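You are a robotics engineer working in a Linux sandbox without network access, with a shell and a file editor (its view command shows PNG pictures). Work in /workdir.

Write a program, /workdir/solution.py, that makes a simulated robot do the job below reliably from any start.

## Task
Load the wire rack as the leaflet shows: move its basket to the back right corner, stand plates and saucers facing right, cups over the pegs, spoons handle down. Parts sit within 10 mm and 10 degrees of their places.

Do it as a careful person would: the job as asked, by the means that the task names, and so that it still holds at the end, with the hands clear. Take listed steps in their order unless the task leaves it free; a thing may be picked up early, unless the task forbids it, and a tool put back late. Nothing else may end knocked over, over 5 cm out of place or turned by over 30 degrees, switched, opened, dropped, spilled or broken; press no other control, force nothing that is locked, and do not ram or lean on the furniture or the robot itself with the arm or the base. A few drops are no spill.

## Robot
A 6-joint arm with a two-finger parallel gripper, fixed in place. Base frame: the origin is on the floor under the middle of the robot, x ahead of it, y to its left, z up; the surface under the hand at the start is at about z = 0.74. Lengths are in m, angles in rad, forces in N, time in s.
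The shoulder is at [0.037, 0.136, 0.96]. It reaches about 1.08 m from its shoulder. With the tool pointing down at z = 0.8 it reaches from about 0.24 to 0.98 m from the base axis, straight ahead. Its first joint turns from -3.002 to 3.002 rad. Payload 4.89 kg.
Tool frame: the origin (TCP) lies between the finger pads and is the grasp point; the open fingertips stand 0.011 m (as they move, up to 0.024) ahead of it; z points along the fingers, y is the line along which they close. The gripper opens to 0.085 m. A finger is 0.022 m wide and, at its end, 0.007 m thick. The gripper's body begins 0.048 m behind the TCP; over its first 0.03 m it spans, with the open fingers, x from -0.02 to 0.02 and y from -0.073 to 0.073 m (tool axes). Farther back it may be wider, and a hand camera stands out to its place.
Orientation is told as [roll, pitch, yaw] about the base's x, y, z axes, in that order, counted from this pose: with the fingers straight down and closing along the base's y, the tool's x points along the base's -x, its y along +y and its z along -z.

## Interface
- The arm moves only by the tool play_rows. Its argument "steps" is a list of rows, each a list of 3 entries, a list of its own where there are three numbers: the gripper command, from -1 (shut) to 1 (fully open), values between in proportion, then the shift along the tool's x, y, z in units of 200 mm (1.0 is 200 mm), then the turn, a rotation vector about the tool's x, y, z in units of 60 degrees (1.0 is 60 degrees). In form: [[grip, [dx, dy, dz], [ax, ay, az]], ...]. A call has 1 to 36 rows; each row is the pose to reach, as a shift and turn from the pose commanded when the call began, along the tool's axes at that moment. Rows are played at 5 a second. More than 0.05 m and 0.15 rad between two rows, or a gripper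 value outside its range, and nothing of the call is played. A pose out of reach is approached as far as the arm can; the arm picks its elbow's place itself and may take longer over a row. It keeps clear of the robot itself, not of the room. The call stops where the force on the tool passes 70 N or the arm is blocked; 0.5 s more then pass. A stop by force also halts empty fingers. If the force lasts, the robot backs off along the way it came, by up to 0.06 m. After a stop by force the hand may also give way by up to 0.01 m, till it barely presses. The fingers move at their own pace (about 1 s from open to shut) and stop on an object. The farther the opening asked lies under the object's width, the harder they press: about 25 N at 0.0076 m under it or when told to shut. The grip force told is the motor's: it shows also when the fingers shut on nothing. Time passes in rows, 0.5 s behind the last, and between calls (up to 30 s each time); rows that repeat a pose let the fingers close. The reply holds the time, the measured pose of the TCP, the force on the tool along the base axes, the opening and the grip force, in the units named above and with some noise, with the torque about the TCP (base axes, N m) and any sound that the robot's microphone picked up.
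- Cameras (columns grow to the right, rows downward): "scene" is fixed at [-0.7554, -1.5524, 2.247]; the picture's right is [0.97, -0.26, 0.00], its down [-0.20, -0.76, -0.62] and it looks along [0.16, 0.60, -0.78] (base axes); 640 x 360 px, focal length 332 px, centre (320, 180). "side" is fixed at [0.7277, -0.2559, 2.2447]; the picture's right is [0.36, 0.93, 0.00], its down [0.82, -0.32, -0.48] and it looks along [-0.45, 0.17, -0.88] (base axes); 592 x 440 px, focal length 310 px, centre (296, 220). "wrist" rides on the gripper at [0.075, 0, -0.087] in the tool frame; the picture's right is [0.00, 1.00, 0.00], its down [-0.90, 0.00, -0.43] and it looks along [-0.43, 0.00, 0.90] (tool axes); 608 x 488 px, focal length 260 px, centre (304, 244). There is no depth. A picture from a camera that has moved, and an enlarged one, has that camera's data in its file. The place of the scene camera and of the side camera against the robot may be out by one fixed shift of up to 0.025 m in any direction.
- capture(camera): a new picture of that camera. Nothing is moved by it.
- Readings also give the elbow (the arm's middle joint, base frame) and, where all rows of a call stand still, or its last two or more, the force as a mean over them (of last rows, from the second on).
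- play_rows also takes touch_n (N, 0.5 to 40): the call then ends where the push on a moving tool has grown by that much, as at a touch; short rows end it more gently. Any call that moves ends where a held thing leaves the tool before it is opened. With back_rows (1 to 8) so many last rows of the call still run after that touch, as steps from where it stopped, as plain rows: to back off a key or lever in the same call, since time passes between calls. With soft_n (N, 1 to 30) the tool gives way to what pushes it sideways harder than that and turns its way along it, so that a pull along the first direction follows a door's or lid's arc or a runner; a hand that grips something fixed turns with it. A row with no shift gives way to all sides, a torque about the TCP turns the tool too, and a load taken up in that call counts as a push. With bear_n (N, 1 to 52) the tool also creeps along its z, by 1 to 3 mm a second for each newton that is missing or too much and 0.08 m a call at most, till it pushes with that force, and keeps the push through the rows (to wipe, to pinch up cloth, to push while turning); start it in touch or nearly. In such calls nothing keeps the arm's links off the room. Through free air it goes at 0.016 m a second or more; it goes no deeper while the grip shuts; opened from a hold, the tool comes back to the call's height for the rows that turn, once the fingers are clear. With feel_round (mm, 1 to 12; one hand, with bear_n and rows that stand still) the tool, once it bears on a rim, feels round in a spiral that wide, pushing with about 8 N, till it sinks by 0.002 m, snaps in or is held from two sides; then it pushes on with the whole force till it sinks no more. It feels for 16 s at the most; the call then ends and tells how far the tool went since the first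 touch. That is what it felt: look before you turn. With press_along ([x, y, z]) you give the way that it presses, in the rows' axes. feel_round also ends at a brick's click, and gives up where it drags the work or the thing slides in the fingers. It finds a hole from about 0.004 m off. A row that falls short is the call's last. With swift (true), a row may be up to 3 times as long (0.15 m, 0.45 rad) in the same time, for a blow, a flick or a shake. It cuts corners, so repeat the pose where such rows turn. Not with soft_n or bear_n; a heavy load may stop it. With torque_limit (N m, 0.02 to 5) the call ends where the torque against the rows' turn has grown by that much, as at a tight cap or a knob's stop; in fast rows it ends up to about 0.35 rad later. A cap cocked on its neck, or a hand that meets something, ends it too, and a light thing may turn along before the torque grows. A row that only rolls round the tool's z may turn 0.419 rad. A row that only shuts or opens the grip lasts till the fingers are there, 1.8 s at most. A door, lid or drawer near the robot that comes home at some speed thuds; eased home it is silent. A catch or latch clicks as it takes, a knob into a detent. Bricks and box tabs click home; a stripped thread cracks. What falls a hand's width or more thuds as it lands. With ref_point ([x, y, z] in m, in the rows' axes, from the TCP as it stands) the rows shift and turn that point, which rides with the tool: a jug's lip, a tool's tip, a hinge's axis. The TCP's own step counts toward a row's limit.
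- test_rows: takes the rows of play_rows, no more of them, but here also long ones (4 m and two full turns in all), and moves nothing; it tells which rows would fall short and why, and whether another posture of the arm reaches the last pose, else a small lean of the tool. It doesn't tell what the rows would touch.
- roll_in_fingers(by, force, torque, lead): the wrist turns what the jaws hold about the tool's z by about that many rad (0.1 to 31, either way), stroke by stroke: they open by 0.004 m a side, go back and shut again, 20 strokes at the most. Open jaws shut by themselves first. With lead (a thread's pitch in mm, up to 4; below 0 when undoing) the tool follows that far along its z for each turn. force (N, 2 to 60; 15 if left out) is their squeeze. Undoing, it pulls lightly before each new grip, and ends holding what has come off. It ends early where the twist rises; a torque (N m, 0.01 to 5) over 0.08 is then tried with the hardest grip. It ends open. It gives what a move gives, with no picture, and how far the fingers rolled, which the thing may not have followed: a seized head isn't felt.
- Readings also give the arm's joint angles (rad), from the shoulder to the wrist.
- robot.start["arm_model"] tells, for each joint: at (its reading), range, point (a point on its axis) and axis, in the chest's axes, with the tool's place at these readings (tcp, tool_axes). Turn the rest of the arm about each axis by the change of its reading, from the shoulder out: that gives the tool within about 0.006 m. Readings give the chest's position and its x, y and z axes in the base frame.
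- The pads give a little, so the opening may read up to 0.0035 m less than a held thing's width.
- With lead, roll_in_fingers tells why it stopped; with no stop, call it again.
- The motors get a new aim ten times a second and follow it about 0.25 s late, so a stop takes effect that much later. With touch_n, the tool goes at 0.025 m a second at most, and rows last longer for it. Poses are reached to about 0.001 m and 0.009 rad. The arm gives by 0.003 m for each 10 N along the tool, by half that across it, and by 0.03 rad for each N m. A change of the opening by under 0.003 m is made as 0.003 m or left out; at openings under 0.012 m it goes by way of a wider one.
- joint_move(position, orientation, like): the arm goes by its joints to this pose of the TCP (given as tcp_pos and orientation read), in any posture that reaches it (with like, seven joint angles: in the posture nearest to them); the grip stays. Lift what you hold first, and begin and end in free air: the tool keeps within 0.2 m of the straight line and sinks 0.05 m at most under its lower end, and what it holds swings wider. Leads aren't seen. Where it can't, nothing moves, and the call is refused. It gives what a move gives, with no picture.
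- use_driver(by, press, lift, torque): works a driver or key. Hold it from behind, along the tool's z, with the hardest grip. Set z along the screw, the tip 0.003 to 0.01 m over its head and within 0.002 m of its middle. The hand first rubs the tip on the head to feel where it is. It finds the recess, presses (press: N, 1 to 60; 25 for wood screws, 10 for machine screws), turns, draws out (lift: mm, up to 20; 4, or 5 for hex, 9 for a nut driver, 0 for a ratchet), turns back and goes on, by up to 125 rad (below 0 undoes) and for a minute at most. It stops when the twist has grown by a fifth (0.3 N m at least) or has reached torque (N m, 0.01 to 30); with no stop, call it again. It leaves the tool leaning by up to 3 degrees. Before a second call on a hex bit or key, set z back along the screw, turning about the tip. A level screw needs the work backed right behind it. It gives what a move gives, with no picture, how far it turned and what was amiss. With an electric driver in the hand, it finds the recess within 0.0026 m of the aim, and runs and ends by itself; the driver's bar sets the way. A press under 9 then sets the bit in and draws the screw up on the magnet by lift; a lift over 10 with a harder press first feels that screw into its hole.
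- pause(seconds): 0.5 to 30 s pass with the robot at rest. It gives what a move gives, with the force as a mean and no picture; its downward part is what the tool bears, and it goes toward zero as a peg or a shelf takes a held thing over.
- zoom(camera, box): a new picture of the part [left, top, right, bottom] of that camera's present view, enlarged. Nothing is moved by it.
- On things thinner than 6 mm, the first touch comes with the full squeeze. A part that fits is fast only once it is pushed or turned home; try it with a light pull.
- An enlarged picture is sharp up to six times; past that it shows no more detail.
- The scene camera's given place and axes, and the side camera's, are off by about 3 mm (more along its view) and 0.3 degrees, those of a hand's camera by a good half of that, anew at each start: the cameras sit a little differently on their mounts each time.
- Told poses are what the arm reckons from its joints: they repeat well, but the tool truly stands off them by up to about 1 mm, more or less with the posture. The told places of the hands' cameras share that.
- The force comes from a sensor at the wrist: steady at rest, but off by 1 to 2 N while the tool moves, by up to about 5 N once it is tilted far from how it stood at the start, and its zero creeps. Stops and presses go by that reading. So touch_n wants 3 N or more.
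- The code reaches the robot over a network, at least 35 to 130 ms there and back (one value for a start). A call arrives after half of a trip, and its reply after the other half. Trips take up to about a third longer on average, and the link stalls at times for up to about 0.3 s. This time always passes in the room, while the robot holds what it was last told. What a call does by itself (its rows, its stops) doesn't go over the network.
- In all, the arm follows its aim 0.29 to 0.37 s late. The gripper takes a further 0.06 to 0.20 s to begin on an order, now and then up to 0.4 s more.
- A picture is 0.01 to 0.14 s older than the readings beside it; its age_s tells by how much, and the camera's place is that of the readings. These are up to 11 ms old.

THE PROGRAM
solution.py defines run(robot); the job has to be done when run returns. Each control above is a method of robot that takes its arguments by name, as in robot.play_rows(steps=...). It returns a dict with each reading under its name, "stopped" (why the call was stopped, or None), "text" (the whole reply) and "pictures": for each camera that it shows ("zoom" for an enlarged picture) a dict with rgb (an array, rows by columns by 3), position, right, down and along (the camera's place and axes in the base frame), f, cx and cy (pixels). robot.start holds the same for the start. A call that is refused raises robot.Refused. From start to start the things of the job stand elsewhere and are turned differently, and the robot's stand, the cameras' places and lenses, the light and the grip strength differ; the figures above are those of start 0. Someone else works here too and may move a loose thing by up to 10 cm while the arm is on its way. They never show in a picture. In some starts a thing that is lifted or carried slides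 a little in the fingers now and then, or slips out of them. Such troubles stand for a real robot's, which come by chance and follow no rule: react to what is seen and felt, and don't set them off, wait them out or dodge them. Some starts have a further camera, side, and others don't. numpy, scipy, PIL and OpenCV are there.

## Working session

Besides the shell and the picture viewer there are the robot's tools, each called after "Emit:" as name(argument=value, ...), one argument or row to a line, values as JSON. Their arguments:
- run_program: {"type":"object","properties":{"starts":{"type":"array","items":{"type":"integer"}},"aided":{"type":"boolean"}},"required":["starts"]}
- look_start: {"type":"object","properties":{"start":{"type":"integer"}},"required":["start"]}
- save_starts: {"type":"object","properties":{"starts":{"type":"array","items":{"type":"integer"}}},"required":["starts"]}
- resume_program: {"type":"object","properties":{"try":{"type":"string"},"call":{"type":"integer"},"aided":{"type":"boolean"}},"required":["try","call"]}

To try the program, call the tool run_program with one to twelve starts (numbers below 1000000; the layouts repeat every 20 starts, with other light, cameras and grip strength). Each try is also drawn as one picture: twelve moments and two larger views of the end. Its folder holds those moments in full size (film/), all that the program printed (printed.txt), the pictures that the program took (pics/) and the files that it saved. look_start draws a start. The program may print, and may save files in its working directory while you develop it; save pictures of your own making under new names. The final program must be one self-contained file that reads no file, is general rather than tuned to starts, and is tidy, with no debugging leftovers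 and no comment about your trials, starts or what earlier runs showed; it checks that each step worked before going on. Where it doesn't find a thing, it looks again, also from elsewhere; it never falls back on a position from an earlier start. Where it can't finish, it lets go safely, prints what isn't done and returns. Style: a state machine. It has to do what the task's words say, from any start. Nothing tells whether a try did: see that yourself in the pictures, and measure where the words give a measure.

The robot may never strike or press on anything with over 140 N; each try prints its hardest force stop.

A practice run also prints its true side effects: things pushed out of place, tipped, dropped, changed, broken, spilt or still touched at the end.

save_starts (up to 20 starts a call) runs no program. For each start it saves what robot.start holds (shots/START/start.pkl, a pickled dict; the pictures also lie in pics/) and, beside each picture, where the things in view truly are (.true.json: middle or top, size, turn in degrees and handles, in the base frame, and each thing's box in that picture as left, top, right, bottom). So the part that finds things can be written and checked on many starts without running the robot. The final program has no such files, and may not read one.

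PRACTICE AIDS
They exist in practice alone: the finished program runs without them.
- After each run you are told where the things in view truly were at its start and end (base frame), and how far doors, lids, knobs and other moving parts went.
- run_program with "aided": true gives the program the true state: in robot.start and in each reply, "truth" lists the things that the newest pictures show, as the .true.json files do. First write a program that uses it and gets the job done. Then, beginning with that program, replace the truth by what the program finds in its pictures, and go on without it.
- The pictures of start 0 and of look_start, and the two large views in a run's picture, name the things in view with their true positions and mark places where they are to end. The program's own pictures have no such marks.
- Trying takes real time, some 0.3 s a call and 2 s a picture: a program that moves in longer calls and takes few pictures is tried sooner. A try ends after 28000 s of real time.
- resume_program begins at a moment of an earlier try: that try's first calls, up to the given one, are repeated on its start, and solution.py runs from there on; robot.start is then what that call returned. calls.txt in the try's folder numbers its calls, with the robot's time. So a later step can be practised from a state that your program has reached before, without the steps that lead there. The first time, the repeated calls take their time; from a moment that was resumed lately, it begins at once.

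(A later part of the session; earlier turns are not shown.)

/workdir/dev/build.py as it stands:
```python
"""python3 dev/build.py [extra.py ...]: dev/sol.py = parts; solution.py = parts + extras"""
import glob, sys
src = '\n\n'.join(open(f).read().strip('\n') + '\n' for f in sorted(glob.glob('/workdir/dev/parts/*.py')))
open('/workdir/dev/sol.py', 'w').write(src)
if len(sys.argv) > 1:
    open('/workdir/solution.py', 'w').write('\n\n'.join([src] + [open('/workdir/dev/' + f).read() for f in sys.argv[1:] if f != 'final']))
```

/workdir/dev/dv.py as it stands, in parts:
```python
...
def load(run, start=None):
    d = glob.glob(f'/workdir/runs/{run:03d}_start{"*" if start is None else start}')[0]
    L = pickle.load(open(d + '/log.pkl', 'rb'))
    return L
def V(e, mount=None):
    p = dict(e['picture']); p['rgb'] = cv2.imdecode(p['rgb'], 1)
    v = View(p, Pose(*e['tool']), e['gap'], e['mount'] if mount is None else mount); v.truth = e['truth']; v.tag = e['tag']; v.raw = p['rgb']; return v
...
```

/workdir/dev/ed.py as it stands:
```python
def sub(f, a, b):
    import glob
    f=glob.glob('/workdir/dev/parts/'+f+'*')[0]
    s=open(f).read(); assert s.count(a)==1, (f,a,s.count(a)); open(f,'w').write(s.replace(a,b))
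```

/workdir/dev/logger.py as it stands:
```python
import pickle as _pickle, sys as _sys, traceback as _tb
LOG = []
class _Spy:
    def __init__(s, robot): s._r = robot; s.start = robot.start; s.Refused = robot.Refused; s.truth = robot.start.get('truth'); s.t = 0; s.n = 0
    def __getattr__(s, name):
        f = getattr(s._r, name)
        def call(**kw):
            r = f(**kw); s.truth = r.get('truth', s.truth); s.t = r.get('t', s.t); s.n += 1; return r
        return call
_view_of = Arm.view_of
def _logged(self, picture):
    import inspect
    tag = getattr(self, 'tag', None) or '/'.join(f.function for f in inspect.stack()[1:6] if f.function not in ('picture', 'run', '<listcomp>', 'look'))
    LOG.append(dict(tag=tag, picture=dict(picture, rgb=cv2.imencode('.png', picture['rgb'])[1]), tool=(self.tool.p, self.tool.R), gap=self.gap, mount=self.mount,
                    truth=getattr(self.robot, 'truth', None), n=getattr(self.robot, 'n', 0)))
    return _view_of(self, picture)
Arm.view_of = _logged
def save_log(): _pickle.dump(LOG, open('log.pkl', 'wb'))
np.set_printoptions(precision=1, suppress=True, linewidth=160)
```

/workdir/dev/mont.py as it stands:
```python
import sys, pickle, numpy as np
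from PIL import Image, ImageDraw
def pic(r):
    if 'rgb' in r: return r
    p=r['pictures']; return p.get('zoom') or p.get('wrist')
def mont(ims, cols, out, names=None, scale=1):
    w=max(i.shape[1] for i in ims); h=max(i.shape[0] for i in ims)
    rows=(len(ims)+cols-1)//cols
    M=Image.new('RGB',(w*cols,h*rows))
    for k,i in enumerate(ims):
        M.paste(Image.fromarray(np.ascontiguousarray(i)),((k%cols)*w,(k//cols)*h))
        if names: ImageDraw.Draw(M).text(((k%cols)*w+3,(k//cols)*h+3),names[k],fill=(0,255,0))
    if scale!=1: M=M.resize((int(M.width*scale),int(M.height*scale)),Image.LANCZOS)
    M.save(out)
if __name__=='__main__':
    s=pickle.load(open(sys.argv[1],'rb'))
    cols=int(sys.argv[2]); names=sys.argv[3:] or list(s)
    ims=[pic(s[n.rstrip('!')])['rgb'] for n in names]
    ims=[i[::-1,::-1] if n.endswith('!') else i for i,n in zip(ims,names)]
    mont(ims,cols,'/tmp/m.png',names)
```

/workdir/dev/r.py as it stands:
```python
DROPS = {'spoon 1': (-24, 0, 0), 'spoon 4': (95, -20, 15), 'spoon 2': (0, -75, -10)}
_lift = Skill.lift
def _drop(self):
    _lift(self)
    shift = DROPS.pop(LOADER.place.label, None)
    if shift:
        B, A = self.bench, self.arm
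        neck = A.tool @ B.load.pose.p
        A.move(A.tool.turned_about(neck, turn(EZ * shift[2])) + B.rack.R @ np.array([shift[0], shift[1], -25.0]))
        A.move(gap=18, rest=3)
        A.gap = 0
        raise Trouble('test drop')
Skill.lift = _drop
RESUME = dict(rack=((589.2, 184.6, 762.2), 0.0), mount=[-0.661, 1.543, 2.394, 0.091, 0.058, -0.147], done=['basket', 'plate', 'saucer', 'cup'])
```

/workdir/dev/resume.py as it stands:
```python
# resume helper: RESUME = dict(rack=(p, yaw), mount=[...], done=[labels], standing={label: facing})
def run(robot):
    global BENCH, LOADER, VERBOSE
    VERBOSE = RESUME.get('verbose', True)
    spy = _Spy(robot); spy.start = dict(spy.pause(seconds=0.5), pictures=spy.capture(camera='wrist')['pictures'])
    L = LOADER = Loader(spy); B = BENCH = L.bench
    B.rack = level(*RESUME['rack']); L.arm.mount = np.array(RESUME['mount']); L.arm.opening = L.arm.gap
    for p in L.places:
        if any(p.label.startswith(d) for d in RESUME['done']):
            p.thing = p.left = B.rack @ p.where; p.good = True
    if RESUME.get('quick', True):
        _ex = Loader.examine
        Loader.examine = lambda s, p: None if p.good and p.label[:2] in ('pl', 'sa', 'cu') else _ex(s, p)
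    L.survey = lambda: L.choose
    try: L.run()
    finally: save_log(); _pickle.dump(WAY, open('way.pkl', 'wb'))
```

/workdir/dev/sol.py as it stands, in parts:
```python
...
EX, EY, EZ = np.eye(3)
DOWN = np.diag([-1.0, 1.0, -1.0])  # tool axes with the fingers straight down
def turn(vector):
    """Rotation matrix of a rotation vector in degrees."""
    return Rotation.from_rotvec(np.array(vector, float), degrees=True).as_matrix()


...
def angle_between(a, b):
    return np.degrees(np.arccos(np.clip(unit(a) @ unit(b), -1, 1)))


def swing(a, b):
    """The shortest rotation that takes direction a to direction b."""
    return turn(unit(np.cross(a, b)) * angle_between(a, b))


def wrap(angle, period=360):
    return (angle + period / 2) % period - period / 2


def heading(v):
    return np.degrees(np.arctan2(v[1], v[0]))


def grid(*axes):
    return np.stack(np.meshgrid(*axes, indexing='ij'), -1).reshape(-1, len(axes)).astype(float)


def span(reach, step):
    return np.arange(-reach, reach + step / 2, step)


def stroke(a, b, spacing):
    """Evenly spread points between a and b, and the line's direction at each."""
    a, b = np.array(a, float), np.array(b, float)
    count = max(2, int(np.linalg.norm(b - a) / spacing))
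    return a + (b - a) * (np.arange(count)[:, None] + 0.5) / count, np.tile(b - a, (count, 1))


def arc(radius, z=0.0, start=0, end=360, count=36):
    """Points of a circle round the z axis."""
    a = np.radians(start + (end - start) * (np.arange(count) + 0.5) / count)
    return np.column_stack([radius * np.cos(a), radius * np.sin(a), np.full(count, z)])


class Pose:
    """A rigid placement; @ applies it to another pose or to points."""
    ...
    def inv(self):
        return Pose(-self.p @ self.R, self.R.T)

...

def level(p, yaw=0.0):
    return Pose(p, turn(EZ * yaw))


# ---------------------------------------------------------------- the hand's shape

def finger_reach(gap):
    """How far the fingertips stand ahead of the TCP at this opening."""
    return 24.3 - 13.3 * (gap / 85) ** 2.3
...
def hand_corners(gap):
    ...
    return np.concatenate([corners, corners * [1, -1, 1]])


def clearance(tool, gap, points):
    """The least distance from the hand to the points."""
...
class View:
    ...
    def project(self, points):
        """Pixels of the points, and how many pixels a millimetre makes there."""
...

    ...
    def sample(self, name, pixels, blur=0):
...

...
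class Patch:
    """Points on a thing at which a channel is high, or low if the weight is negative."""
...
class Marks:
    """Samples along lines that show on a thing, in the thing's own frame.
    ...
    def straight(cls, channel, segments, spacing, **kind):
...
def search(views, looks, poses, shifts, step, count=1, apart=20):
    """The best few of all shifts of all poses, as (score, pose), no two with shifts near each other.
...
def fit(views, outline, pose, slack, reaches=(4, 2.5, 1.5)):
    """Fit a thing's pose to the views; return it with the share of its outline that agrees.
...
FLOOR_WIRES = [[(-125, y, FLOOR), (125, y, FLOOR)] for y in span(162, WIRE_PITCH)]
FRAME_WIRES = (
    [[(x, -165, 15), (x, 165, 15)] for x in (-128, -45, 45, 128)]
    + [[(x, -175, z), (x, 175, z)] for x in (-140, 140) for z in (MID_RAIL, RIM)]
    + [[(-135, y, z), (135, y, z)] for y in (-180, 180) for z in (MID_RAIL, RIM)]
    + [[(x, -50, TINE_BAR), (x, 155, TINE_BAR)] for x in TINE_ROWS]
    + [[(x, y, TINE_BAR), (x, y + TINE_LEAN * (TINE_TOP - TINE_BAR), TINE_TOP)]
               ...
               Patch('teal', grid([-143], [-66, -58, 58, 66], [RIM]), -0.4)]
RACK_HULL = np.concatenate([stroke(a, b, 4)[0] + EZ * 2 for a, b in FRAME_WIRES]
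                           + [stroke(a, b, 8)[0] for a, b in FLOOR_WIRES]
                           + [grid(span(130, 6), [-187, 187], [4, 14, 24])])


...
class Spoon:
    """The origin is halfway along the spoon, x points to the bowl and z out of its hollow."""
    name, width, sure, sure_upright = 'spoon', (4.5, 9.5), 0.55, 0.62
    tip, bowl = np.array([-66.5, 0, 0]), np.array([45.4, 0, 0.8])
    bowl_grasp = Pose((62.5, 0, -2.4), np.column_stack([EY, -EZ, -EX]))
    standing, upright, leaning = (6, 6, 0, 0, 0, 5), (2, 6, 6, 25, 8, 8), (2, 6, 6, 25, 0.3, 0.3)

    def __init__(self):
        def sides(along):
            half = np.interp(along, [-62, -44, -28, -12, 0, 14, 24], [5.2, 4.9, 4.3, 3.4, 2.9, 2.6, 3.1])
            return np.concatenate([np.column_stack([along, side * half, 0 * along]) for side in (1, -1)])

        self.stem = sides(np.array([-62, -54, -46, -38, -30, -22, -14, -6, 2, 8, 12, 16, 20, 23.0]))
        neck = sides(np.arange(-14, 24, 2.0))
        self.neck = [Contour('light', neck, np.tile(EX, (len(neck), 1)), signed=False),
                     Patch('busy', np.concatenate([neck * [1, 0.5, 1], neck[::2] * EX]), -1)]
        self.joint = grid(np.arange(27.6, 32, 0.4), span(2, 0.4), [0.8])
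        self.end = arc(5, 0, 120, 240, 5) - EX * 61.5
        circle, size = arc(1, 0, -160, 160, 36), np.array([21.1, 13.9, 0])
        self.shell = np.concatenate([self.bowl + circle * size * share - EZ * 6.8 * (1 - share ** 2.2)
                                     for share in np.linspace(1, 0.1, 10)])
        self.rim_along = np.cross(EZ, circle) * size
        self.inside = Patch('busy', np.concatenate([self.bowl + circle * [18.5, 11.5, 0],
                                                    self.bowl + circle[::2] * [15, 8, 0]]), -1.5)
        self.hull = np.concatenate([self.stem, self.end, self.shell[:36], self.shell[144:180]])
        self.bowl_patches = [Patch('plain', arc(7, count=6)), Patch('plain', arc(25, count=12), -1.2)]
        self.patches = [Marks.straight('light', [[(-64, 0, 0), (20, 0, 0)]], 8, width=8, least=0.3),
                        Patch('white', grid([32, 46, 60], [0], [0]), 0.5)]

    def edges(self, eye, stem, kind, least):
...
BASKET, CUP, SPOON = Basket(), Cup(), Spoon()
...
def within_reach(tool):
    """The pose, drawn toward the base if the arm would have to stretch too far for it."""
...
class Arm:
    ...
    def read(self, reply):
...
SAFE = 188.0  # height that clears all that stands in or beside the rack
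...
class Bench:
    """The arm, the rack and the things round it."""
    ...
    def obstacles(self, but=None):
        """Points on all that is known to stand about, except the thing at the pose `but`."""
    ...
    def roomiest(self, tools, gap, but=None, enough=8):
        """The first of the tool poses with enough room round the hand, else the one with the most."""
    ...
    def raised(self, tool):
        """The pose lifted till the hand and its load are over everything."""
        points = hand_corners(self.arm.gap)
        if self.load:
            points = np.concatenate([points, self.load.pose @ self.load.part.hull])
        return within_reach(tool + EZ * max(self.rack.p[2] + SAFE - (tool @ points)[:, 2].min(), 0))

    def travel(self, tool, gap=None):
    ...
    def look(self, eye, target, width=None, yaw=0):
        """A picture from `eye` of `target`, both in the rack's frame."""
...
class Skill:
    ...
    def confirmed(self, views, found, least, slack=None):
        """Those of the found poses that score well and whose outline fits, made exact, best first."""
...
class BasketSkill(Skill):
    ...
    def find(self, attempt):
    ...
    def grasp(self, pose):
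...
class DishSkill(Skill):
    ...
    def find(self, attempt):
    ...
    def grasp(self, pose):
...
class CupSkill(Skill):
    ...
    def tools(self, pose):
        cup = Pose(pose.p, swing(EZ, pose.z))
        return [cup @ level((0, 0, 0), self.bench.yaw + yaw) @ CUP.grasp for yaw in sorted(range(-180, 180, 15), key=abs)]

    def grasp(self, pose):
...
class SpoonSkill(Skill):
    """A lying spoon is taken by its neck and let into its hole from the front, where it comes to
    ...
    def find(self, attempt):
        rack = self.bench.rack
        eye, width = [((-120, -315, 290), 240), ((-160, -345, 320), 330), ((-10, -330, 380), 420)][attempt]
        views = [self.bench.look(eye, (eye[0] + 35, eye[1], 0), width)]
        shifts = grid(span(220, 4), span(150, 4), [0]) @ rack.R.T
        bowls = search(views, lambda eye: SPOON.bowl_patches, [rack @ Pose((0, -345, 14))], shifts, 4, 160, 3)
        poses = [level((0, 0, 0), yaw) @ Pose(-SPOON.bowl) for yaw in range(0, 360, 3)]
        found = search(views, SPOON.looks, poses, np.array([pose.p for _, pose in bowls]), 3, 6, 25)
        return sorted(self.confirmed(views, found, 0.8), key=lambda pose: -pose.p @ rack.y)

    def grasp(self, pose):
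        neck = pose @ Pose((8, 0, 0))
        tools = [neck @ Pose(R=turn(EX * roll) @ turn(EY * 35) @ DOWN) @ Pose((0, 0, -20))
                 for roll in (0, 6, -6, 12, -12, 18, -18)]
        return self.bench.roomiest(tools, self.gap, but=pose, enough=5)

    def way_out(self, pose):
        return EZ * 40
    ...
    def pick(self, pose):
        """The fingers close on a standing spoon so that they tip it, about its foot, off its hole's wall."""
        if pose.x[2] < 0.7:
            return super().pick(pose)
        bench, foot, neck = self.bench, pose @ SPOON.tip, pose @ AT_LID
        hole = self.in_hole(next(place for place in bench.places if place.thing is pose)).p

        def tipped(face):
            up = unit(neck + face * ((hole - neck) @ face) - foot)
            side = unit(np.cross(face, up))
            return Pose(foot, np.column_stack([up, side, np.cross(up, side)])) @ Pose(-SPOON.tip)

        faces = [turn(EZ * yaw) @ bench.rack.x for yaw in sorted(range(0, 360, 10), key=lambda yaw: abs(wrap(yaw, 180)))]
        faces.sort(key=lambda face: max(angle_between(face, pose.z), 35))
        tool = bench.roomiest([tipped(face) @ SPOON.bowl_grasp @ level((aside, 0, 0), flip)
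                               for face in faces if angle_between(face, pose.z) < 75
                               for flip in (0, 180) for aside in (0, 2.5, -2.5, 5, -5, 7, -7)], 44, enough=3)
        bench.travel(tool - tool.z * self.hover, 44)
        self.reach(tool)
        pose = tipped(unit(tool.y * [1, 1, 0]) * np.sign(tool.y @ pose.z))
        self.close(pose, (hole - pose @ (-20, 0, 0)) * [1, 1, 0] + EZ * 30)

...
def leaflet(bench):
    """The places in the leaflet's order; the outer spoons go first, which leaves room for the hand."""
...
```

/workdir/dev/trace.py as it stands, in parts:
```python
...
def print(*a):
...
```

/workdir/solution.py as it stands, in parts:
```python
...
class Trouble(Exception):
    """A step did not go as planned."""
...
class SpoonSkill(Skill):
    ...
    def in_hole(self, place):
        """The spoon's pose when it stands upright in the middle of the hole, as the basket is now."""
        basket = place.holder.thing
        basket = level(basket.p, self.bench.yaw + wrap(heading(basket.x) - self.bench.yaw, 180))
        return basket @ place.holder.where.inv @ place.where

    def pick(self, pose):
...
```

```bash
cd /workdir; cat > /tmp/a.py <<'E'
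exec(open('/workdir/dev/dv.py').read())
L=load(22,16)
es=[e for e in L if e.get('place','') and 'spoon' in e['place'] and 'find' in e['tag']]
SPOON.patches=[Marks.straight('light', [[(-64, 0, 0), (20, 0, 0)]], 8, width=8, least=0.3),
   Patch('white', arc(1,count=8)*[16,9,0]+SPOON.bowl, 1.0), Patch('white', arc(1,0,-150,150,10)*[27,19,0]+SPOON.bowl, -1.0)]
for e in es[:8]:
    v=V(e); rack=Pose(*e['rack']); views=[v]
    shifts = grid(span(220, 4), span(150, 4), [0]) @ rack.R.T
    t=time.time()
    print(e['n'])
    bowls = search(views, lambda eye: SPOON.bowl_patches, [rack @ Pose((0, -345, 12))], shifts, 4, 400, 3)
    poses = [level((0, 0, 0), yaw) @ Pose(-SPOON.bowl) for yaw in range(0, 360, 3)]
    found = search(views, SPOON.looks, poses, np.array([pose.p for _, pose in bowls]), 3, 6, 25)
    for s,p in found:
        q,a=fit(views,SPOON.outline,p,(6,6,6,0,4,5),(6,4,2.5,1.5))
        print('    ',round(s,2),(rack.inv@p).p,round(heading(p.x)),'->',round(a,2),(rack.inv@q).p,np.degrees(q.x[2]).round(1))
    print(time.time()-t)
E
python3 /tmp/a.py
```

```text
7
     1.45 [ -89.4 -343.    11.2] 0 -> 1.0 [ -86.2 -342.5   13.1] -0.4
     1.28 [ -89.4 -235.    11.2] 0 -> 0.96 [ -86.7 -236.4   13.2] 0.5
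     1.19 [-126.6 -343.    11.2] 180 -> 0.15 [-125.1 -343.3   11.5] -0.1
     1.17 [ -89.4 -395.    11.2] 0 -> 1.0 [ -86.3 -395.4   13.3] -0.2
     1.14 [ -85.3 -289.4   11.2] 3 -> 1.0 [ -86.1 -289.4   13. ] -0.5
     1.06 [-126.6 -235.    11.2] 180 -> 0.27 [-126.2 -235.3   11. ] 0.0
0.6665425300598145
26
     1.44 [ -89.4 -342.9   11.2] 0 -> 1.0 [ -87.  -342.3   12.8] -0.3
     1.37 [ -89.4 -234.9   11.2] 0 -> 0.96 [ -87.6 -236.2   13.2] 0.5
     1.2 [ -89.4 -394.9   11.2] 0 -> 1.0 [ -87.3 -395.2   13.2] -0.2
     1.19 [-126.6 -235.1   11.2] 180 -> 0.23 [-126.2 -235.6   11.1] 0.1
     1.16 [-126.6 -343.1   11.2] 180 -> 0.36 [-124.2 -343.4   11.7] -0.2
     1.08 [-121.4 -290.9   11.2] 0 -> 0.84 [-116.5 -289.9   11.2] -0.2
0.5462698936462402
81
     1.33 [ -89.4 -235.    11.2] 0 -> 0.96 [ -87.  -236.1   13.1] 0.4
     1.17 [-126.6 -235.    11.2] 180 -> 0.25 [-126.8 -235.4   11.3] 0.0
     1.16 [ -89.4 -395.    11.2] 0 -> 1.0 [ -86.7 -395.2   13.3] -0.0
     1.04 [-126.6 -395.    11.2] 180 -> 0.33 [-127.6 -394.4   10.8] -0.5
     0.98 [-105.4 -291.    11.2] 0 -> 0.42 [-103.8 -290.1   10.3] 0.2
     0.95 [-126.7 -289.4   11.2] 177 -> 0.41 [-127.3 -289.2   11.5] 0.0
0.5220601558685303
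102
     1.23 [ -89.4 -394.9   11.2] 0 -> 1.0 [ -87.6 -395.1   13.2] -0.3
     1.12 [-126.6 -395.1   11.2] 180 -> 0.32 [-124.5 -394.1   11.3] -0.7
     1.01 [-113.4 -290.9   11.2] 0 -> 0.85 [-115.3 -289.6    9.1] -1.5
     0.96 [-126.7 -289.5   11.2] 177 -> 0.35 [-127.6 -289.    11.5] 0.1
     0.86 [  -8.4 -256.3   11.2] 12 -> 0.53 [  -6.6 -256.2   12.3] 0.2
     0.86 [-153.4 -246.4   11.2] 120 -> 0.23 [-151.8 -247.3   10.7] -0.1
0.514301061630249
159
     1.19 [ -85.4 -395.    11.2] 0 -> 0.99 [ -86.  -395.4   12.9] -0.4
     1.05 [-126.6 -395.    11.2] 180 -> 0.2 [-127.3 -394.7   11. ] -0.2
     1.05 [-105.4 -291.    11.2] 0 -> 0.48 [-103.7 -290.1   11.3] 0.3
     0.96 [-126.7 -289.4   11.2] 177 -> 0.39 [-126.9 -289.2   11.5] 0.0
     0.82 [-155.7 -245.4   11.2] 111 -> 0.2 [-156.  -244.2   11.2] -0.1
     0.81 [-134.5 -408.5   11.2] -156 -> 0.11 [-134.1 -409.3   11.4] 0.4
0.5148863792419434
178
     1.18 [-105.4 -291.    11.2] 0 -> 0.43 [-103.4 -290.2   10.1] 0.2
     0.97 [-126.7 -289.4   11.2] 177 -> 0.37 [-127.  -289.3   11.4] 0.0
     0.82 [-158.6 -243.4   11.2] 102 -> 0.18 [-159.2 -241.7   11.2] -0.0
     0.8 [  28.9 -442.2   11.2] -81 -> 0.0 [  28.9 -442.2   11.2] 0.0
     0.8 [-123.2 -427.9   11.2] -171 -> 0.23 [-124.3 -425.3   10.3] -0.2
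     0.62 [-137.6 -397.7   11.2] -93 -> 0.39 [-139.7 -396.2   11.1] -0.2
0.5190622806549072
181
     1.22 [-113.4 -291.    11.2] 0 -> 0.9 [-114.7 -289.7    9.1] -1.6
     0.78 [-142.7 -289.4   11.2] 177 -> 0.19 [-142.1 -289.3   11.2] -0.0
     0.72 [ -44.  -393.6   11.2] -90 -> 0.28 [ -44.2 -392.7   11.1] -0.4
     0.65 [-138.4 -340.3   11.2] 87 -> 0.35 [-136.6 -342.2   11.3] -0.3
     0.64 [  46.6 -326.6   11.2] -78 -> 0.0 [  46.6 -326.6   11.2] 0.0
     0.47 [  60.  -372.4   11.2] 90 -> 0.0 [  60.  -372.4   11.2] 0.0
0.48819875717163086
183
     1.07 [-113.4 -291.    11.2] 0 -> 0.96 [-113.5 -289.9   10.1] -0.1
     0.72 [ -40.  -393.6   11.2] -90 -> 0.22 [ -40.3 -397.    12.7] 0.6
     0.54 [ -82.7 -297.4   11.2] 177 -> 0.2 [ -84.2 -296.2   11.6] -0.0
     0.54 [ 231.8 -151.2   11.2] -105 -> 0.22 [ 232.6 -150.    11.7] 0.6
     0.41 [ -41.6 -345.7   11.2] -93 -> 0.29 [ -42.2 -346.9   12. ] 0.2
     0.38 [-109.3 -428.6   11.2] -3 -> 0.04 [-109.1 -427.5   10.8] 0.1
0.4835381507873535
```

```bash
cd /workdir; python3 - <<'E'
exec(open('/workdir/dev/ed.py').read())
sub('60',"""        eye, width = [((-120, -315, 290), 240), ((-160, -345, 320), 330), ((-10, -330, 380), 420)][attempt]
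        views = [self.bench.look(eye, (eye[0] + 35, eye[1], 0), width)]
        shifts = grid(span(220, 4), span(150, 4), [0]) @ rack.R.T
        bowls = search(views, lambda eye: SPOON.bowl_patches, [rack @ Pose((0, -345, 14))], shifts, 4, 160, 3)
        poses = [level((0, 0, 0), yaw) @ Pose(-SPOON.bowl) for yaw in range(0, 360, 3)]
        found = search(views, SPOON.looks, poses, np.array([pose.p for _, pose in bowls]), 3, 6, 25)
        return sorted(self.confirmed(views, found, 0.8), key=lambda pose: -pose.p @ rack.y)
""","""        x, y, height, width = [(-120, -315, 290, 260), (-160, -345, 320, 330), (-30, -330, 380, 420)][attempt]
        views = [self.bench.look((x, y + aside, height), (x + 30, y, 0), width) for aside in (45, -45)]
        shifts = grid(span(220, 4), span(150, 4), [0]) @ rack.R.T
        bowls = search(views, lambda eye: SPOON.bowl_patches, [rack @ Pose((0, -345, 12))], shifts, 4, 400, 3)
        poses = [level((0, 0, 0), yaw) @ Pose(-SPOON.bowl) for yaw in range(0, 360, 3)]
        found = search(views, SPOON.looks, poses, np.array([pose.p for _, pose in bowls]), 3, 9, 25)
        shifts = grid(span(15, 1.5), span(3, 1.5), [2, -2, -6])
        found = [search(views, SPOON.outline, [pose], shifts @ pose.R.T, 1.5)[0] for _, pose in found]
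        return sorted(self.confirmed(views, found, 1.0, SPOON.lying), key=lambda pose: -pose.p @ rack.y)
""")
sub('60',"""                 for roll in (0, 6, -6, 12, -12, 18, -18)]
        return self.bench.roomiest(tools, self.gap, but=pose, enough=5)
""","""                 for roll in (0, 6, -6, 12, -12, 18, -18)]
        tools = [kept_above(tool, hand_corners(self.gap), self.bench.rack.p[2] + 1) for tool in tools]
        return self.bench.roomiest(tools, self.gap, but=pose, enough=5)
""")
sub('55',"""        return within_reach(tool + EZ * max(self.rack.p[2] + SAFE - (tool @ points)[:, 2].min(), 0))
""","""        return within_reach(kept_above(tool, points, self.rack.p[2] + SAFE))
""")
sub('10',"""def level(p, yaw=0.0):
    return Pose(p, turn(EZ * yaw))
""","""def level(p, yaw=0.0):
    return Pose(p, turn(EZ * yaw))


def kept_above(pose, points, z):
    \"\"\"The pose, lifted if some of the points that ride with it would lie under this height.\"\"\"
    return pose + EZ * max(z - (pose @ points)[:, 2].min(), 0)
""")
sub('40',"""                        Patch('white', grid([32, 46, 60], [0], [0]), 0.5)]
""","""                        Patch('white', self.bowl + arc(1, count=8) * [16, 9, 0]),
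                        Patch('white', self.bowl + arc(1, 0, -150, 150, 10) * [27, 19, 0], -1)]
""")
sub('40',"""    standing, upright, leaning = (6, 6, 0, 0, 0, 5), (2, 6, 6, 25, 8, 8), (2, 6, 6, 25, 0.3, 0.3)
""","""    standing, lying = (6, 6, 0, 0, 0, 5), (6, 6, 6, 0, 4, 5)
    upright, leaning = (2, 6, 6, 25, 8, 8), (2, 6, 6, 25, 0.3, 0.3)
""")
E
sed -i "s/^DROPS = .*/DROPS = {'spoon 1': (-24, 0, 0), 'spoon 4': (125, -30, 25), 'spoon 2': (20, 0, -15)}/" dev/r.py
python3 dev/build.py logger.py trace.py r.py resume.py
```

```text
(no output)
```

Emit:
resume_program(
  try="021_start16",
  call=360,
  aided=true,
)

```text
start 16: the program ran to its end; ended at 1311 s after 502 calls; force stops 0; side effects: none; picture: runs/023_start16/film.png
truly, at the start (base frame, m): slotted basket middle [0.53, 0.242, 0.844], turned -90.0 degrees; tea plate middle [0.558, 0.446, 0.845], turned -90.0 degrees; tea plate middle [0.558, 0.584, 0.845], turned -90.0 degrees; tea plate middle [0.558, 0.481, 0.845], turned -90.0 degrees; small saucer middle [0.558, 0.409, 0.835], turned -90.0 degrees; small saucer middle [0.558, 0.547, 0.835], turned -90.0 degrees; demitasse cup middle [0.618, -0.08, 0.792], turned -90.0 degrees; coffee spoon middle [0.502, -0.052, 0.773], turned 0.0 degrees; demitasse cup middle [0.618, -0.18, 0.792], turned -90.0 degrees; coffee spoon middle [0.502, -0.105, 0.773], turned 0.0 degrees; demitasse cup middle [0.706, -0.08, 0.792], turned -90.0 degrees; coffee spoon middle [0.502, -0.158, 0.773], turned 0.0 degrees; demitasse cup middle [0.706, -0.18, 0.792], turned -90.0 degrees; coffee spoon middle [0.502, -0.211, 0.773], turned 0.0 degrees; small wire rack middle [0.585, 0.185, 0.814], turned -90.0 degrees; rack kit board middle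 [0.588, 0.185, 0.796], turned -90.0 degrees
truly, at the end (base frame, m): slotted basket middle [0.69, 0.099, 0.844], turned -89.0 degrees; tea plate middle [0.53, 0.331, 0.86], turned -87.0 degrees; tea plate middle [0.53, 0.268, 0.859], turned -87.0 degrees; tea plate middle [0.53, 0.299, 0.859], turned -84.0 degrees; small saucer middle [0.53, 0.236, 0.849], turned -90.0 degrees; small saucer middle [0.53, 0.173, 0.848], turned -86.0 degrees; small saucer middle [0.53, 0.204, 0.849], turned -91.0 degrees; demitasse cup middle [0.672, 0.31, 0.812], turned 0.0 degrees; coffee spoon middle [0.693, 0.165, 0.852], turned 1.0 degrees; demitasse cup middle [0.594, 0.06, 0.812], turned 177.0 degrees; coffee spoon middle [0.624, -0.138, 0.764], turned 28.0 degrees; demitasse cup middle [0.675, 0.221, 0.812], turned -90.0 degrees; coffee spoon middle [0.696, 0.032, 0.852], turned 0.0 degrees; demitasse cup middle [0.502, 0.058, 0.812], turned -45.0 degrees; coffee spoon middle [0.529, -0.211, 0.769], turned -12.0 degrees; small wire rack middle [0.585, 0.185, 0.814], turned -90.0 degrees
spoon 1: test drop
spoon 4: test drop
spoon 2: test drop
spoon 2: the fingers met something on their way down
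spoon 2: the fingers met something on their way down
spoon 2: the fingers met something on their way down
spoon 2: the fingers met something on their way down
spoon 2: the fingers met something on their way down
spoon 2: the fingers met something on their way down
spoon 2: the fingers met something on their way down
spoon 3: the fingers met something on their way down
spoon 3: the fingers met something on their way down
spoon 3: the fingers met something on their way down
spoon 3: the fingers met something on their way down
spoon 3: the fingers met something on their way down
spoon 3: the fingers met something on their way down
spoon 3: the fingers met something on their way down
spoon 3: the fingers met something on their way down
Not done: spoon 2, spoon 3
```

```bash
cd /workdir; grep -v "^      " runs/023_start16/log.txt | grep -v "basket exam\|  rack" | cut -c1-150 | head -40; cat > /tmp/a.py <<'E'
exec(open('/workdir/dev/dv.py').read())
L=load(23,16)
es=[e for e in L if e.get('place','') and 'spoon' in e['place'] and 'find' in e['tag']]
print([(e['n']) for e in es])
ims=[V(e).raw for e in es[10:14]]
cv2.imwrite('/tmp/m.png',np.vstack([np.hstack(ims[:2]),np.hstack(ims[2:4])])[...,::-1])
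E
python3 /tmp/a.py
```

```text
[10] spoon 1 find 4 [ -86.5 -236.4   11.1] y0 | T[ -87 -237   11] y0 t0 [0.99, 0.25, 0.31, 0.31, 0.28, 0.33]
  [18] took 6.9 yaw6 [ -86.6 -236.4   11.1] y-0 | T[ -87 -236   11] y0 t0 [0.98]
[21] TROUBLE spoon 1: test drop [ -90.9 -241.6   45.5] 0 []
[32] spoon 1 find 4 [-114.7 -233.2    8.5] y-6 | T[-115 -233    9] y-5 t6 [0.99, 0.22, 0.31, 0.33, 0.33, 0.31]
  [40] took 6.3 yaw-2 [-114.8 -233.3    8.5] y-6 | T[-115 -232   10] y-5 t10 [0.82]
[55] spoon 1 exam bad [108.3 -18.6  89. ] lean[11.  2.] f-177 | T[107 -19  89] y12 t79 [0.87, 0.9, 0.62, 0.86, 0.8, 0.86]
  [63] took 6.9 yaw-90 [102.2 -18.5  90.1] lean[6. 2.] f180 | T[102 -18  90] y23 t84 []
    touch [ 0.2  0.1 -9.7] [0.8 0.5 1.2]
    touch [ 0.1  0.1 -9.7] [0.8 0.5 0.8]
    felt [0.1 0.5 0.5]
[82] spoon 1 exam GOOD [104.9 -19.6  90. ] lean[ 4. -0.] f1 | T[104 -19  90] y1 t94 [0.95, 0.93, 0.95, 0.5, 0.77, 0.95]
[90] spoon 4 find 3 [ -86.7 -289.7   11.4] y0 | T[ -87 -290   11] y0 t0 [0.22, 0.3, 0.37, 0.3, 0.34, 0.37]
  [98] took 6.9 yaw-1 [ -87.3 -289.7   11.4] y-0 | T[ -87 -289   11] y0 t0 [0.91]
[101] TROUBLE spoon 4: test drop [  55.3 -310.5   44.7] 0 []
[112] spoon 4 find 2 [ -85.8 -342.1   10.6] y0 | T[ -87 -342   11] y0 t0 [0.3, 0.29, 0.38, 0.38, 0.22, 0.17]
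  [120] took 6.9 yaw-0 [ -86.1 -342.5   10.6] y-0 | T[ -87 -341   11] y0 t0 [0.98]
[135] spoon 4 exam bad [ 109.7 -152.    87.9] lean[11. -2.] f-179 | T[ 108 -151   89] y-15 t79 [0.88, 0.88, 0.68, 0.66, 0.76, 0.85]
  [143] took 6.9 yaw-90 [ 103.6 -152.1   89. ] lean[ 6. -2.] f-180 | T[ 102 -151   90] y-27 t84 []
    touch [ 0.1  0.4 -9. ] [1.1 0.3 1.1]
    touch [-0.5 -0.4 -8.9] [1.3 0.3 1. ]
    touch [-0.4 -0.3 -8.9] [0.8 0.5 0.8]
    felt [ 0.2 -0.2  0.1]
[164] spoon 4 exam GOOD [ 107.1 -152.9   90.5] lean[ 4. -0.] f1 | T[ 107 -152   90] y0 t94 [0.89, 0.73, 0.8, 0.77, 0.79, 0.9]
[172] spoon 2 find 1 [ -86.3 -395.3   11.3] y-0 | T[ -87 -396   11] y0 t0 [0.32, 0.3, 0.41, 0.15, 0.31, 0.19]
  [180] took 6.9 yaw-0 [ -86.7 -395.2   11.3] y-0 | T[ -87 -396   11] y0 t0 [0.93]
[183] TROUBLE spoon 2: test drop [ -47.8 -400.7   44.6] 0 []
[194] spoon 2 find 1 [ -59.3 -395.     6.6] y-12 | T[ -60 -395    7] y-12 t0 [0.25, 0.2, 0.33, 0.36, 0.21, 0.22]
    touch [-5.   1.6 -6.9] [ 0.6 -1.5  1.1]
    touch [-5.   1.6 -6.9] [ 0.7 -1.3  0.3]
    felt [-0.4 -0.3 -0.1]
[204] TROUBLE spoon 2: the fingers met something on their way down [ -35.3 -400.9   33.8] 18.2 [1.0]
[214] spoon 2 find 1 [ -59.6 -395.2    5.5] y-12 | T[ -61 -395    7] y-12 t0 [0.34, 0.21, 0.34, 0.25, 0.19, 0.28]
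    touch [-4.3  1.1 -6.6] [ 0.8 -1.1  1.2]
    touch [-4.3  1.1 -6.6] [ 0.6 -0.9  0.7]
    felt [ 0.1 -0.2  0.5]
[224] TROUBLE spoon 2: the fingers met something on their way down [ -36.4 -400.1   33.5] 18.2 [1.0]
[234] spoon 2 find 1 [ -59.4 -395.1    6.1] y-12 | T[ -60 -395    7] y-12 t0 [0.26, 0.17, 0.3, 0.13, 0.18, 0.31]
    touch [-4.5  1.  -6.7] [ 0.7 -0.6  1.4]
    touch [-4.6  1.  -6.7] [ 0.6 -0.9  0.5]
    felt [-0.1  0.4  0.3]
[7, 10, 29, 32, 87, 90, 109, 112, 169, 172, 191, 194, 211, 214, 231, 234, 251, 254, 271, 274, 291, 294, 311, 314, 331, 334, 351, 354, 371, 374, 391, 394, 411, 414, 431, 434, 451, 454, 471, 474]
```

View /tmp/m.png

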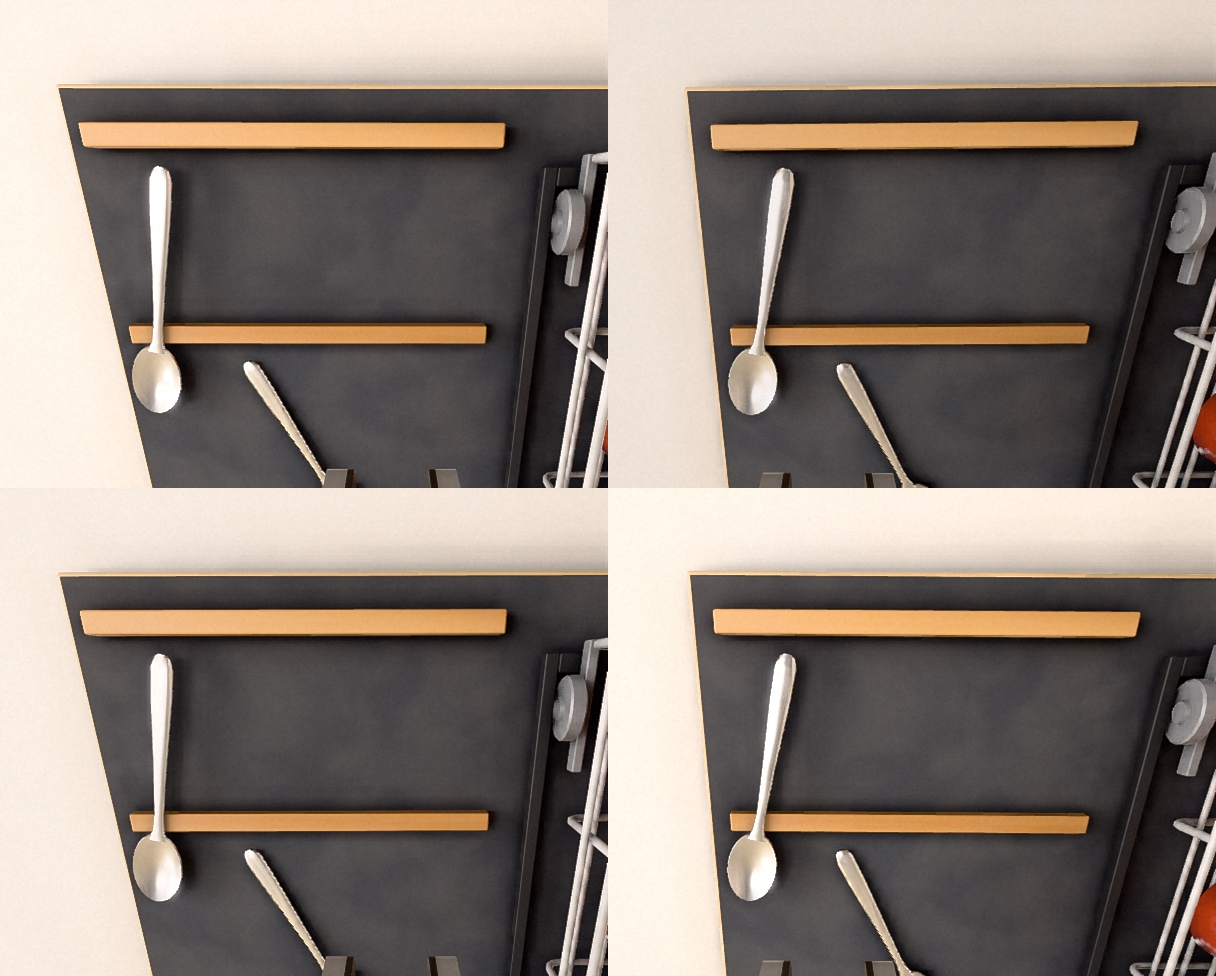

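```bash
cd /workdir; ps aux --sort=-%cpu | head -5 | cut -c1-150; uptime; cat > /tmp/a.py <<'E'
exec(open('/workdir/dev/dv.py').read())
L=load(23,16)
es=[e for e in L if e.get('place','') and 'spoon' in e['place'] and 'find' in e['tag']]
for e in es[10:12]:
    v=V(e); rack=Pose(*e['rack'])
    for z,xr in ((12,(-155,-115)),(7,(-60,-20))):
        xs=np.arange(*xr,0.5); ys=np.arange(-430,-200,0.5)
        P=rack@grid(xs,ys,[z]); px=v.project(P)[0]
        im=v.sample('yellow',px).reshape(len(xs),len(ys))>0.3
        print(z,'x',xs[im.mean(1)>0.4][[0,-1]],'y',ys[im[im.mean(1)>0.4].mean(0)>0.6][[0,-1]])
import cProfile,pstats
views=[V(e) for e in es[10:12]]
class B: pass
b=B(); b.rack=rack; b.arm=None; it=iter(views); b.look=lambda *a: next(it)
t=time.time(); r=SpoonSkill(b,SPOON).find(0); print(time.time()-t,[(rack.inv@p).p for p in r])
E
python3 /tmp/a.py
```

```text
USER       PID %CPU %MEM    VSZ   RSS TTY      STAT START   TIME COMMAND
root      3576  0.3  0.0      0     0 ?        I    Dec26   0:53 [kdamond.0]
root         1  0.3  0.3  66272 13600 ?        S<Ll Dec26   1:37 /process_api --firecracker-init --addr 0.0.0.0:2024 --max-ws-buffer-size 32768 --bloc
root      5375  0.0  0.0      0     0 ?        I    Dec26   0:00 [kworker/1:2-virtio_vsock]
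 00:14:36 up  7:30,  0 users,  load average: 0.01, 0.03, 0.00
12 x [-142.5 -131.5] y [-341. -216.]
7 x [-47.5 -36. ] y [-413.5 -216. ]
12 x [-143. -132.] y [-398.  -216.5]
7 x [-47.5 -35.5] y [-414. -216.]
1.058354139328003 [array([ -59.3, -395. ,    9. ])]
```

```bash
cd /workdir; python3 - <<'E'
exec(open('/workdir/dev/ed.py').read())
sub('30',"""RACK_HULL = np.concatenate([stroke(a, b, 4)[0] + EZ * 2 for a, b in FRAME_WIRES]
                           + [stroke(a, b, 8)[0] for a, b in FLOOR_WIRES]
                           + [grid(span(130, 6), [-187, 187], [4, 14, 24])])
""","""RUNNERS = grid(span(130, 6), [-187, 187], [4, 14, 24])
SPOON_RAILS = [grid(span(6, 3) + x, span(99, 3) - 315, [top]) for x, top in ((-137, 12), (-41.5, 7))]
RACK_HULL = np.concatenate([stroke(a, b, 4)[0] + EZ * 2 for a, b in FRAME_WIRES]
                           + [stroke(a, b, 8)[0] for a, b in FLOOR_WIRES] + [RUNNERS, *SPOON_RAILS])
""")
sub('60',"""        neck = pose @ Pose((8, 0, 0))
        tools = [neck @ Pose(R=turn(EX * roll) @ turn(EY * 35) @ DOWN) @ Pose((0, 0, -20))
                 for roll in (0, 6, -6, 12, -12, 18, -18)]
""","""        tools = [pose @ Pose(EX * along, turn(EX * roll) @ turn(EY * 35) @ DOWN) @ Pose((0, 0, -20))
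                 for along in (8, 0, -8, -16) for roll in (0, 6, -6, 12, -12, 18, -18)]
""")
E
cat > /tmp/a.py <<'E'
exec(open('/workdir/dev/dv.py').read())
class A: gap=12.5
rack=level((600,200,762),0)
b=Bench.__new__(Bench); b.arm=A(); b.rack=rack; b.loose={}; b.load=None
pl=b.places=leaflet(b)
for p in pl[:11]: p.thing=rack@p.where
sp=pl[11].skill
for y in (-236.5,-289.5,-395):
  for x,z in ((-115,11),(-100,13.2),(-86.5,13.2),(-75,13.2),(-66,10),(-59,9),(-50,9),(-40,8)):
    pose=rack@Pose((x,y,z))
    try:
        t=sp.grasp(pose); neck=pose.inv@(t@(0,0,20)); print(y,x,neck, round(np.degrees(t.z[1])), round(clearance(t,18,b.obstacles(pose)),1))
    except Trouble as e: print(y,x,e)
E
python3 /tmp/a.py
```

```text
-236.5 -115 [8. 0. 4.] 15 9.4
-236.5 -100 [8.  0.  1.8] 15 9.4
-236.5 -86.5 [8.  0.  1.8] 15 9.4
-236.5 -75 [8.  0.  1.8] 15 5.5
-236.5 -66 [-8.  0.  5.] 15 9.4
-236.5 -59 [-8.  0.  6.] 15 5.5
-236.5 -50 [-16.   0.   6.] 15 4.7
-236.5 -40 [8. 0. 7.] 15 1.2
-289.5 -115 [8. 0. 0.] 0 12.9
-289.5 -100 [8. 0. 0.] 0 28.1
-289.5 -86.5 [8. 0. 0.] 0 17.9
-289.5 -75 [8. 0. 0.] 0 8.5
-289.5 -66 [0.  0.  0.5] 0 6.2
-289.5 -59 [-8.   0.   1.5] 0 7.0
-289.5 -50 [-16.    0.    1.5] 0 6.2
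-289.5 -40 [8.  0.  4.1] 5 1.1
-395 -115 [8. 0. 0.] 0 12.9
-395 -100 [8. 0. 0.] 0 28.1
-395 -86.5 [8. 0. 0.] 0 17.9
-395 -75 [8. 0. 0.] 0 8.5
-395 -66 [0.  0.  0.5] 0 6.2
-395 -59 [-8.   0.   1.5] 0 7.0
-395 -50 [-16.    0.    1.5] 0 6.2
-395 -40 [8.  0.  5.6] 10 1.2
```

```bash
cd /workdir; python3 - <<'E'
exec(open('/workdir/dev/ed.py').read())
sub('60',"""        basket = place.holder.thing
        basket = level(""","""        basket = place.holder.thing
        if not basket:
            raise Trouble('the basket is not to be seen')
        basket = level(""")
E
python3 dev/build.py final; wc -l solution.py; awk 'length>120{print FILENAME": "FNR": "length}' solution.py; python3 -m pyflakes solution.py 2>&1 | head; python3 - <<'E'
import ast,re,collections
src=open('/workdir/solution.py').read(); t=ast.parse(src)
names=collections.Counter(re.findall(r'[A-Za-z_]\w*',src))
defs=set()
for n in ast.walk(t):
    if isinstance(n,(ast.FunctionDef,ast.ClassDef)): defs.add(n.name)
    if isinstance(n,ast.Name) and isinstance(n.ctx,ast.Store): defs.add(n.id)
    if isinstance(n,ast.Attribute) and isinstance(n.ctx,ast.Store): defs.add(n.attr)
print([d for d in defs if names[d]<2])
for f in ast.walk(t):
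    if isinstance(f,ast.FunctionDef):
        used={n.id for n in ast.walk(f) if isinstance(n,ast.Name) and isinstance(n.ctx,ast.Load)}
        st={n.id for n in ast.walk(f) if isinstance(n,ast.Name) and isinstance(n.ctx,ast.Store)}|{a.arg for a in f.args.args}
        u=st-used-{'_','self','eye'}
        if u: print(f.name,u)
E
```

```text
1437 solution.py
solution.py: 1110: 122
solution.py: 1197: 121
python3.13: No module named pyflakes
['__add__', '__matmul__', '__sub__']
score {'step'}
way_out {'pose'}
way_out {'pose'}
way_out {'pose'}
```

```bash
cd /workdir; python3 - <<'E'
exec(open('/workdir/dev/ed.py').read())
sub('60',"""        cup = Pose(pose.p, swing(EZ, pose.z))
        return [cup @ level((0, 0, 0), self.bench.yaw + yaw) @ CUP.grasp for yaw in sorted(range(-180, 180, 15), key=abs)]
""","""        cup = Pose(pose.p, swing(EZ, pose.z) @ self.bench.rack.R)
        return [cup @ level((0, 0, 0), yaw) @ CUP.grasp for yaw in sorted(range(-180, 180, 15), key=abs)]
""")
sub('60',"""        faces = [turn(EZ * yaw) @ bench.rack.x for yaw in sorted(range(0, 360, 10), key=lambda yaw: abs(wrap(yaw, 180)))]
        faces.sort(key=lambda face: max(angle_between(face, pose.z), 35))
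""","""        yaws = sorted(range(0, 360, 10), key=lambda yaw: abs(wrap(yaw, 180)))
        faces = sorted((turn(EZ * yaw) @ bench.rack.x for yaw in yaws),
                       key=lambda face: max(angle_between(face, pose.z), 35))
""")
E
python3 dev/build.py logger.py trace.py; awk 'length>120{print FILENAME": "FNR": "length}' dev/sol.py
```

```text
(no output)
```

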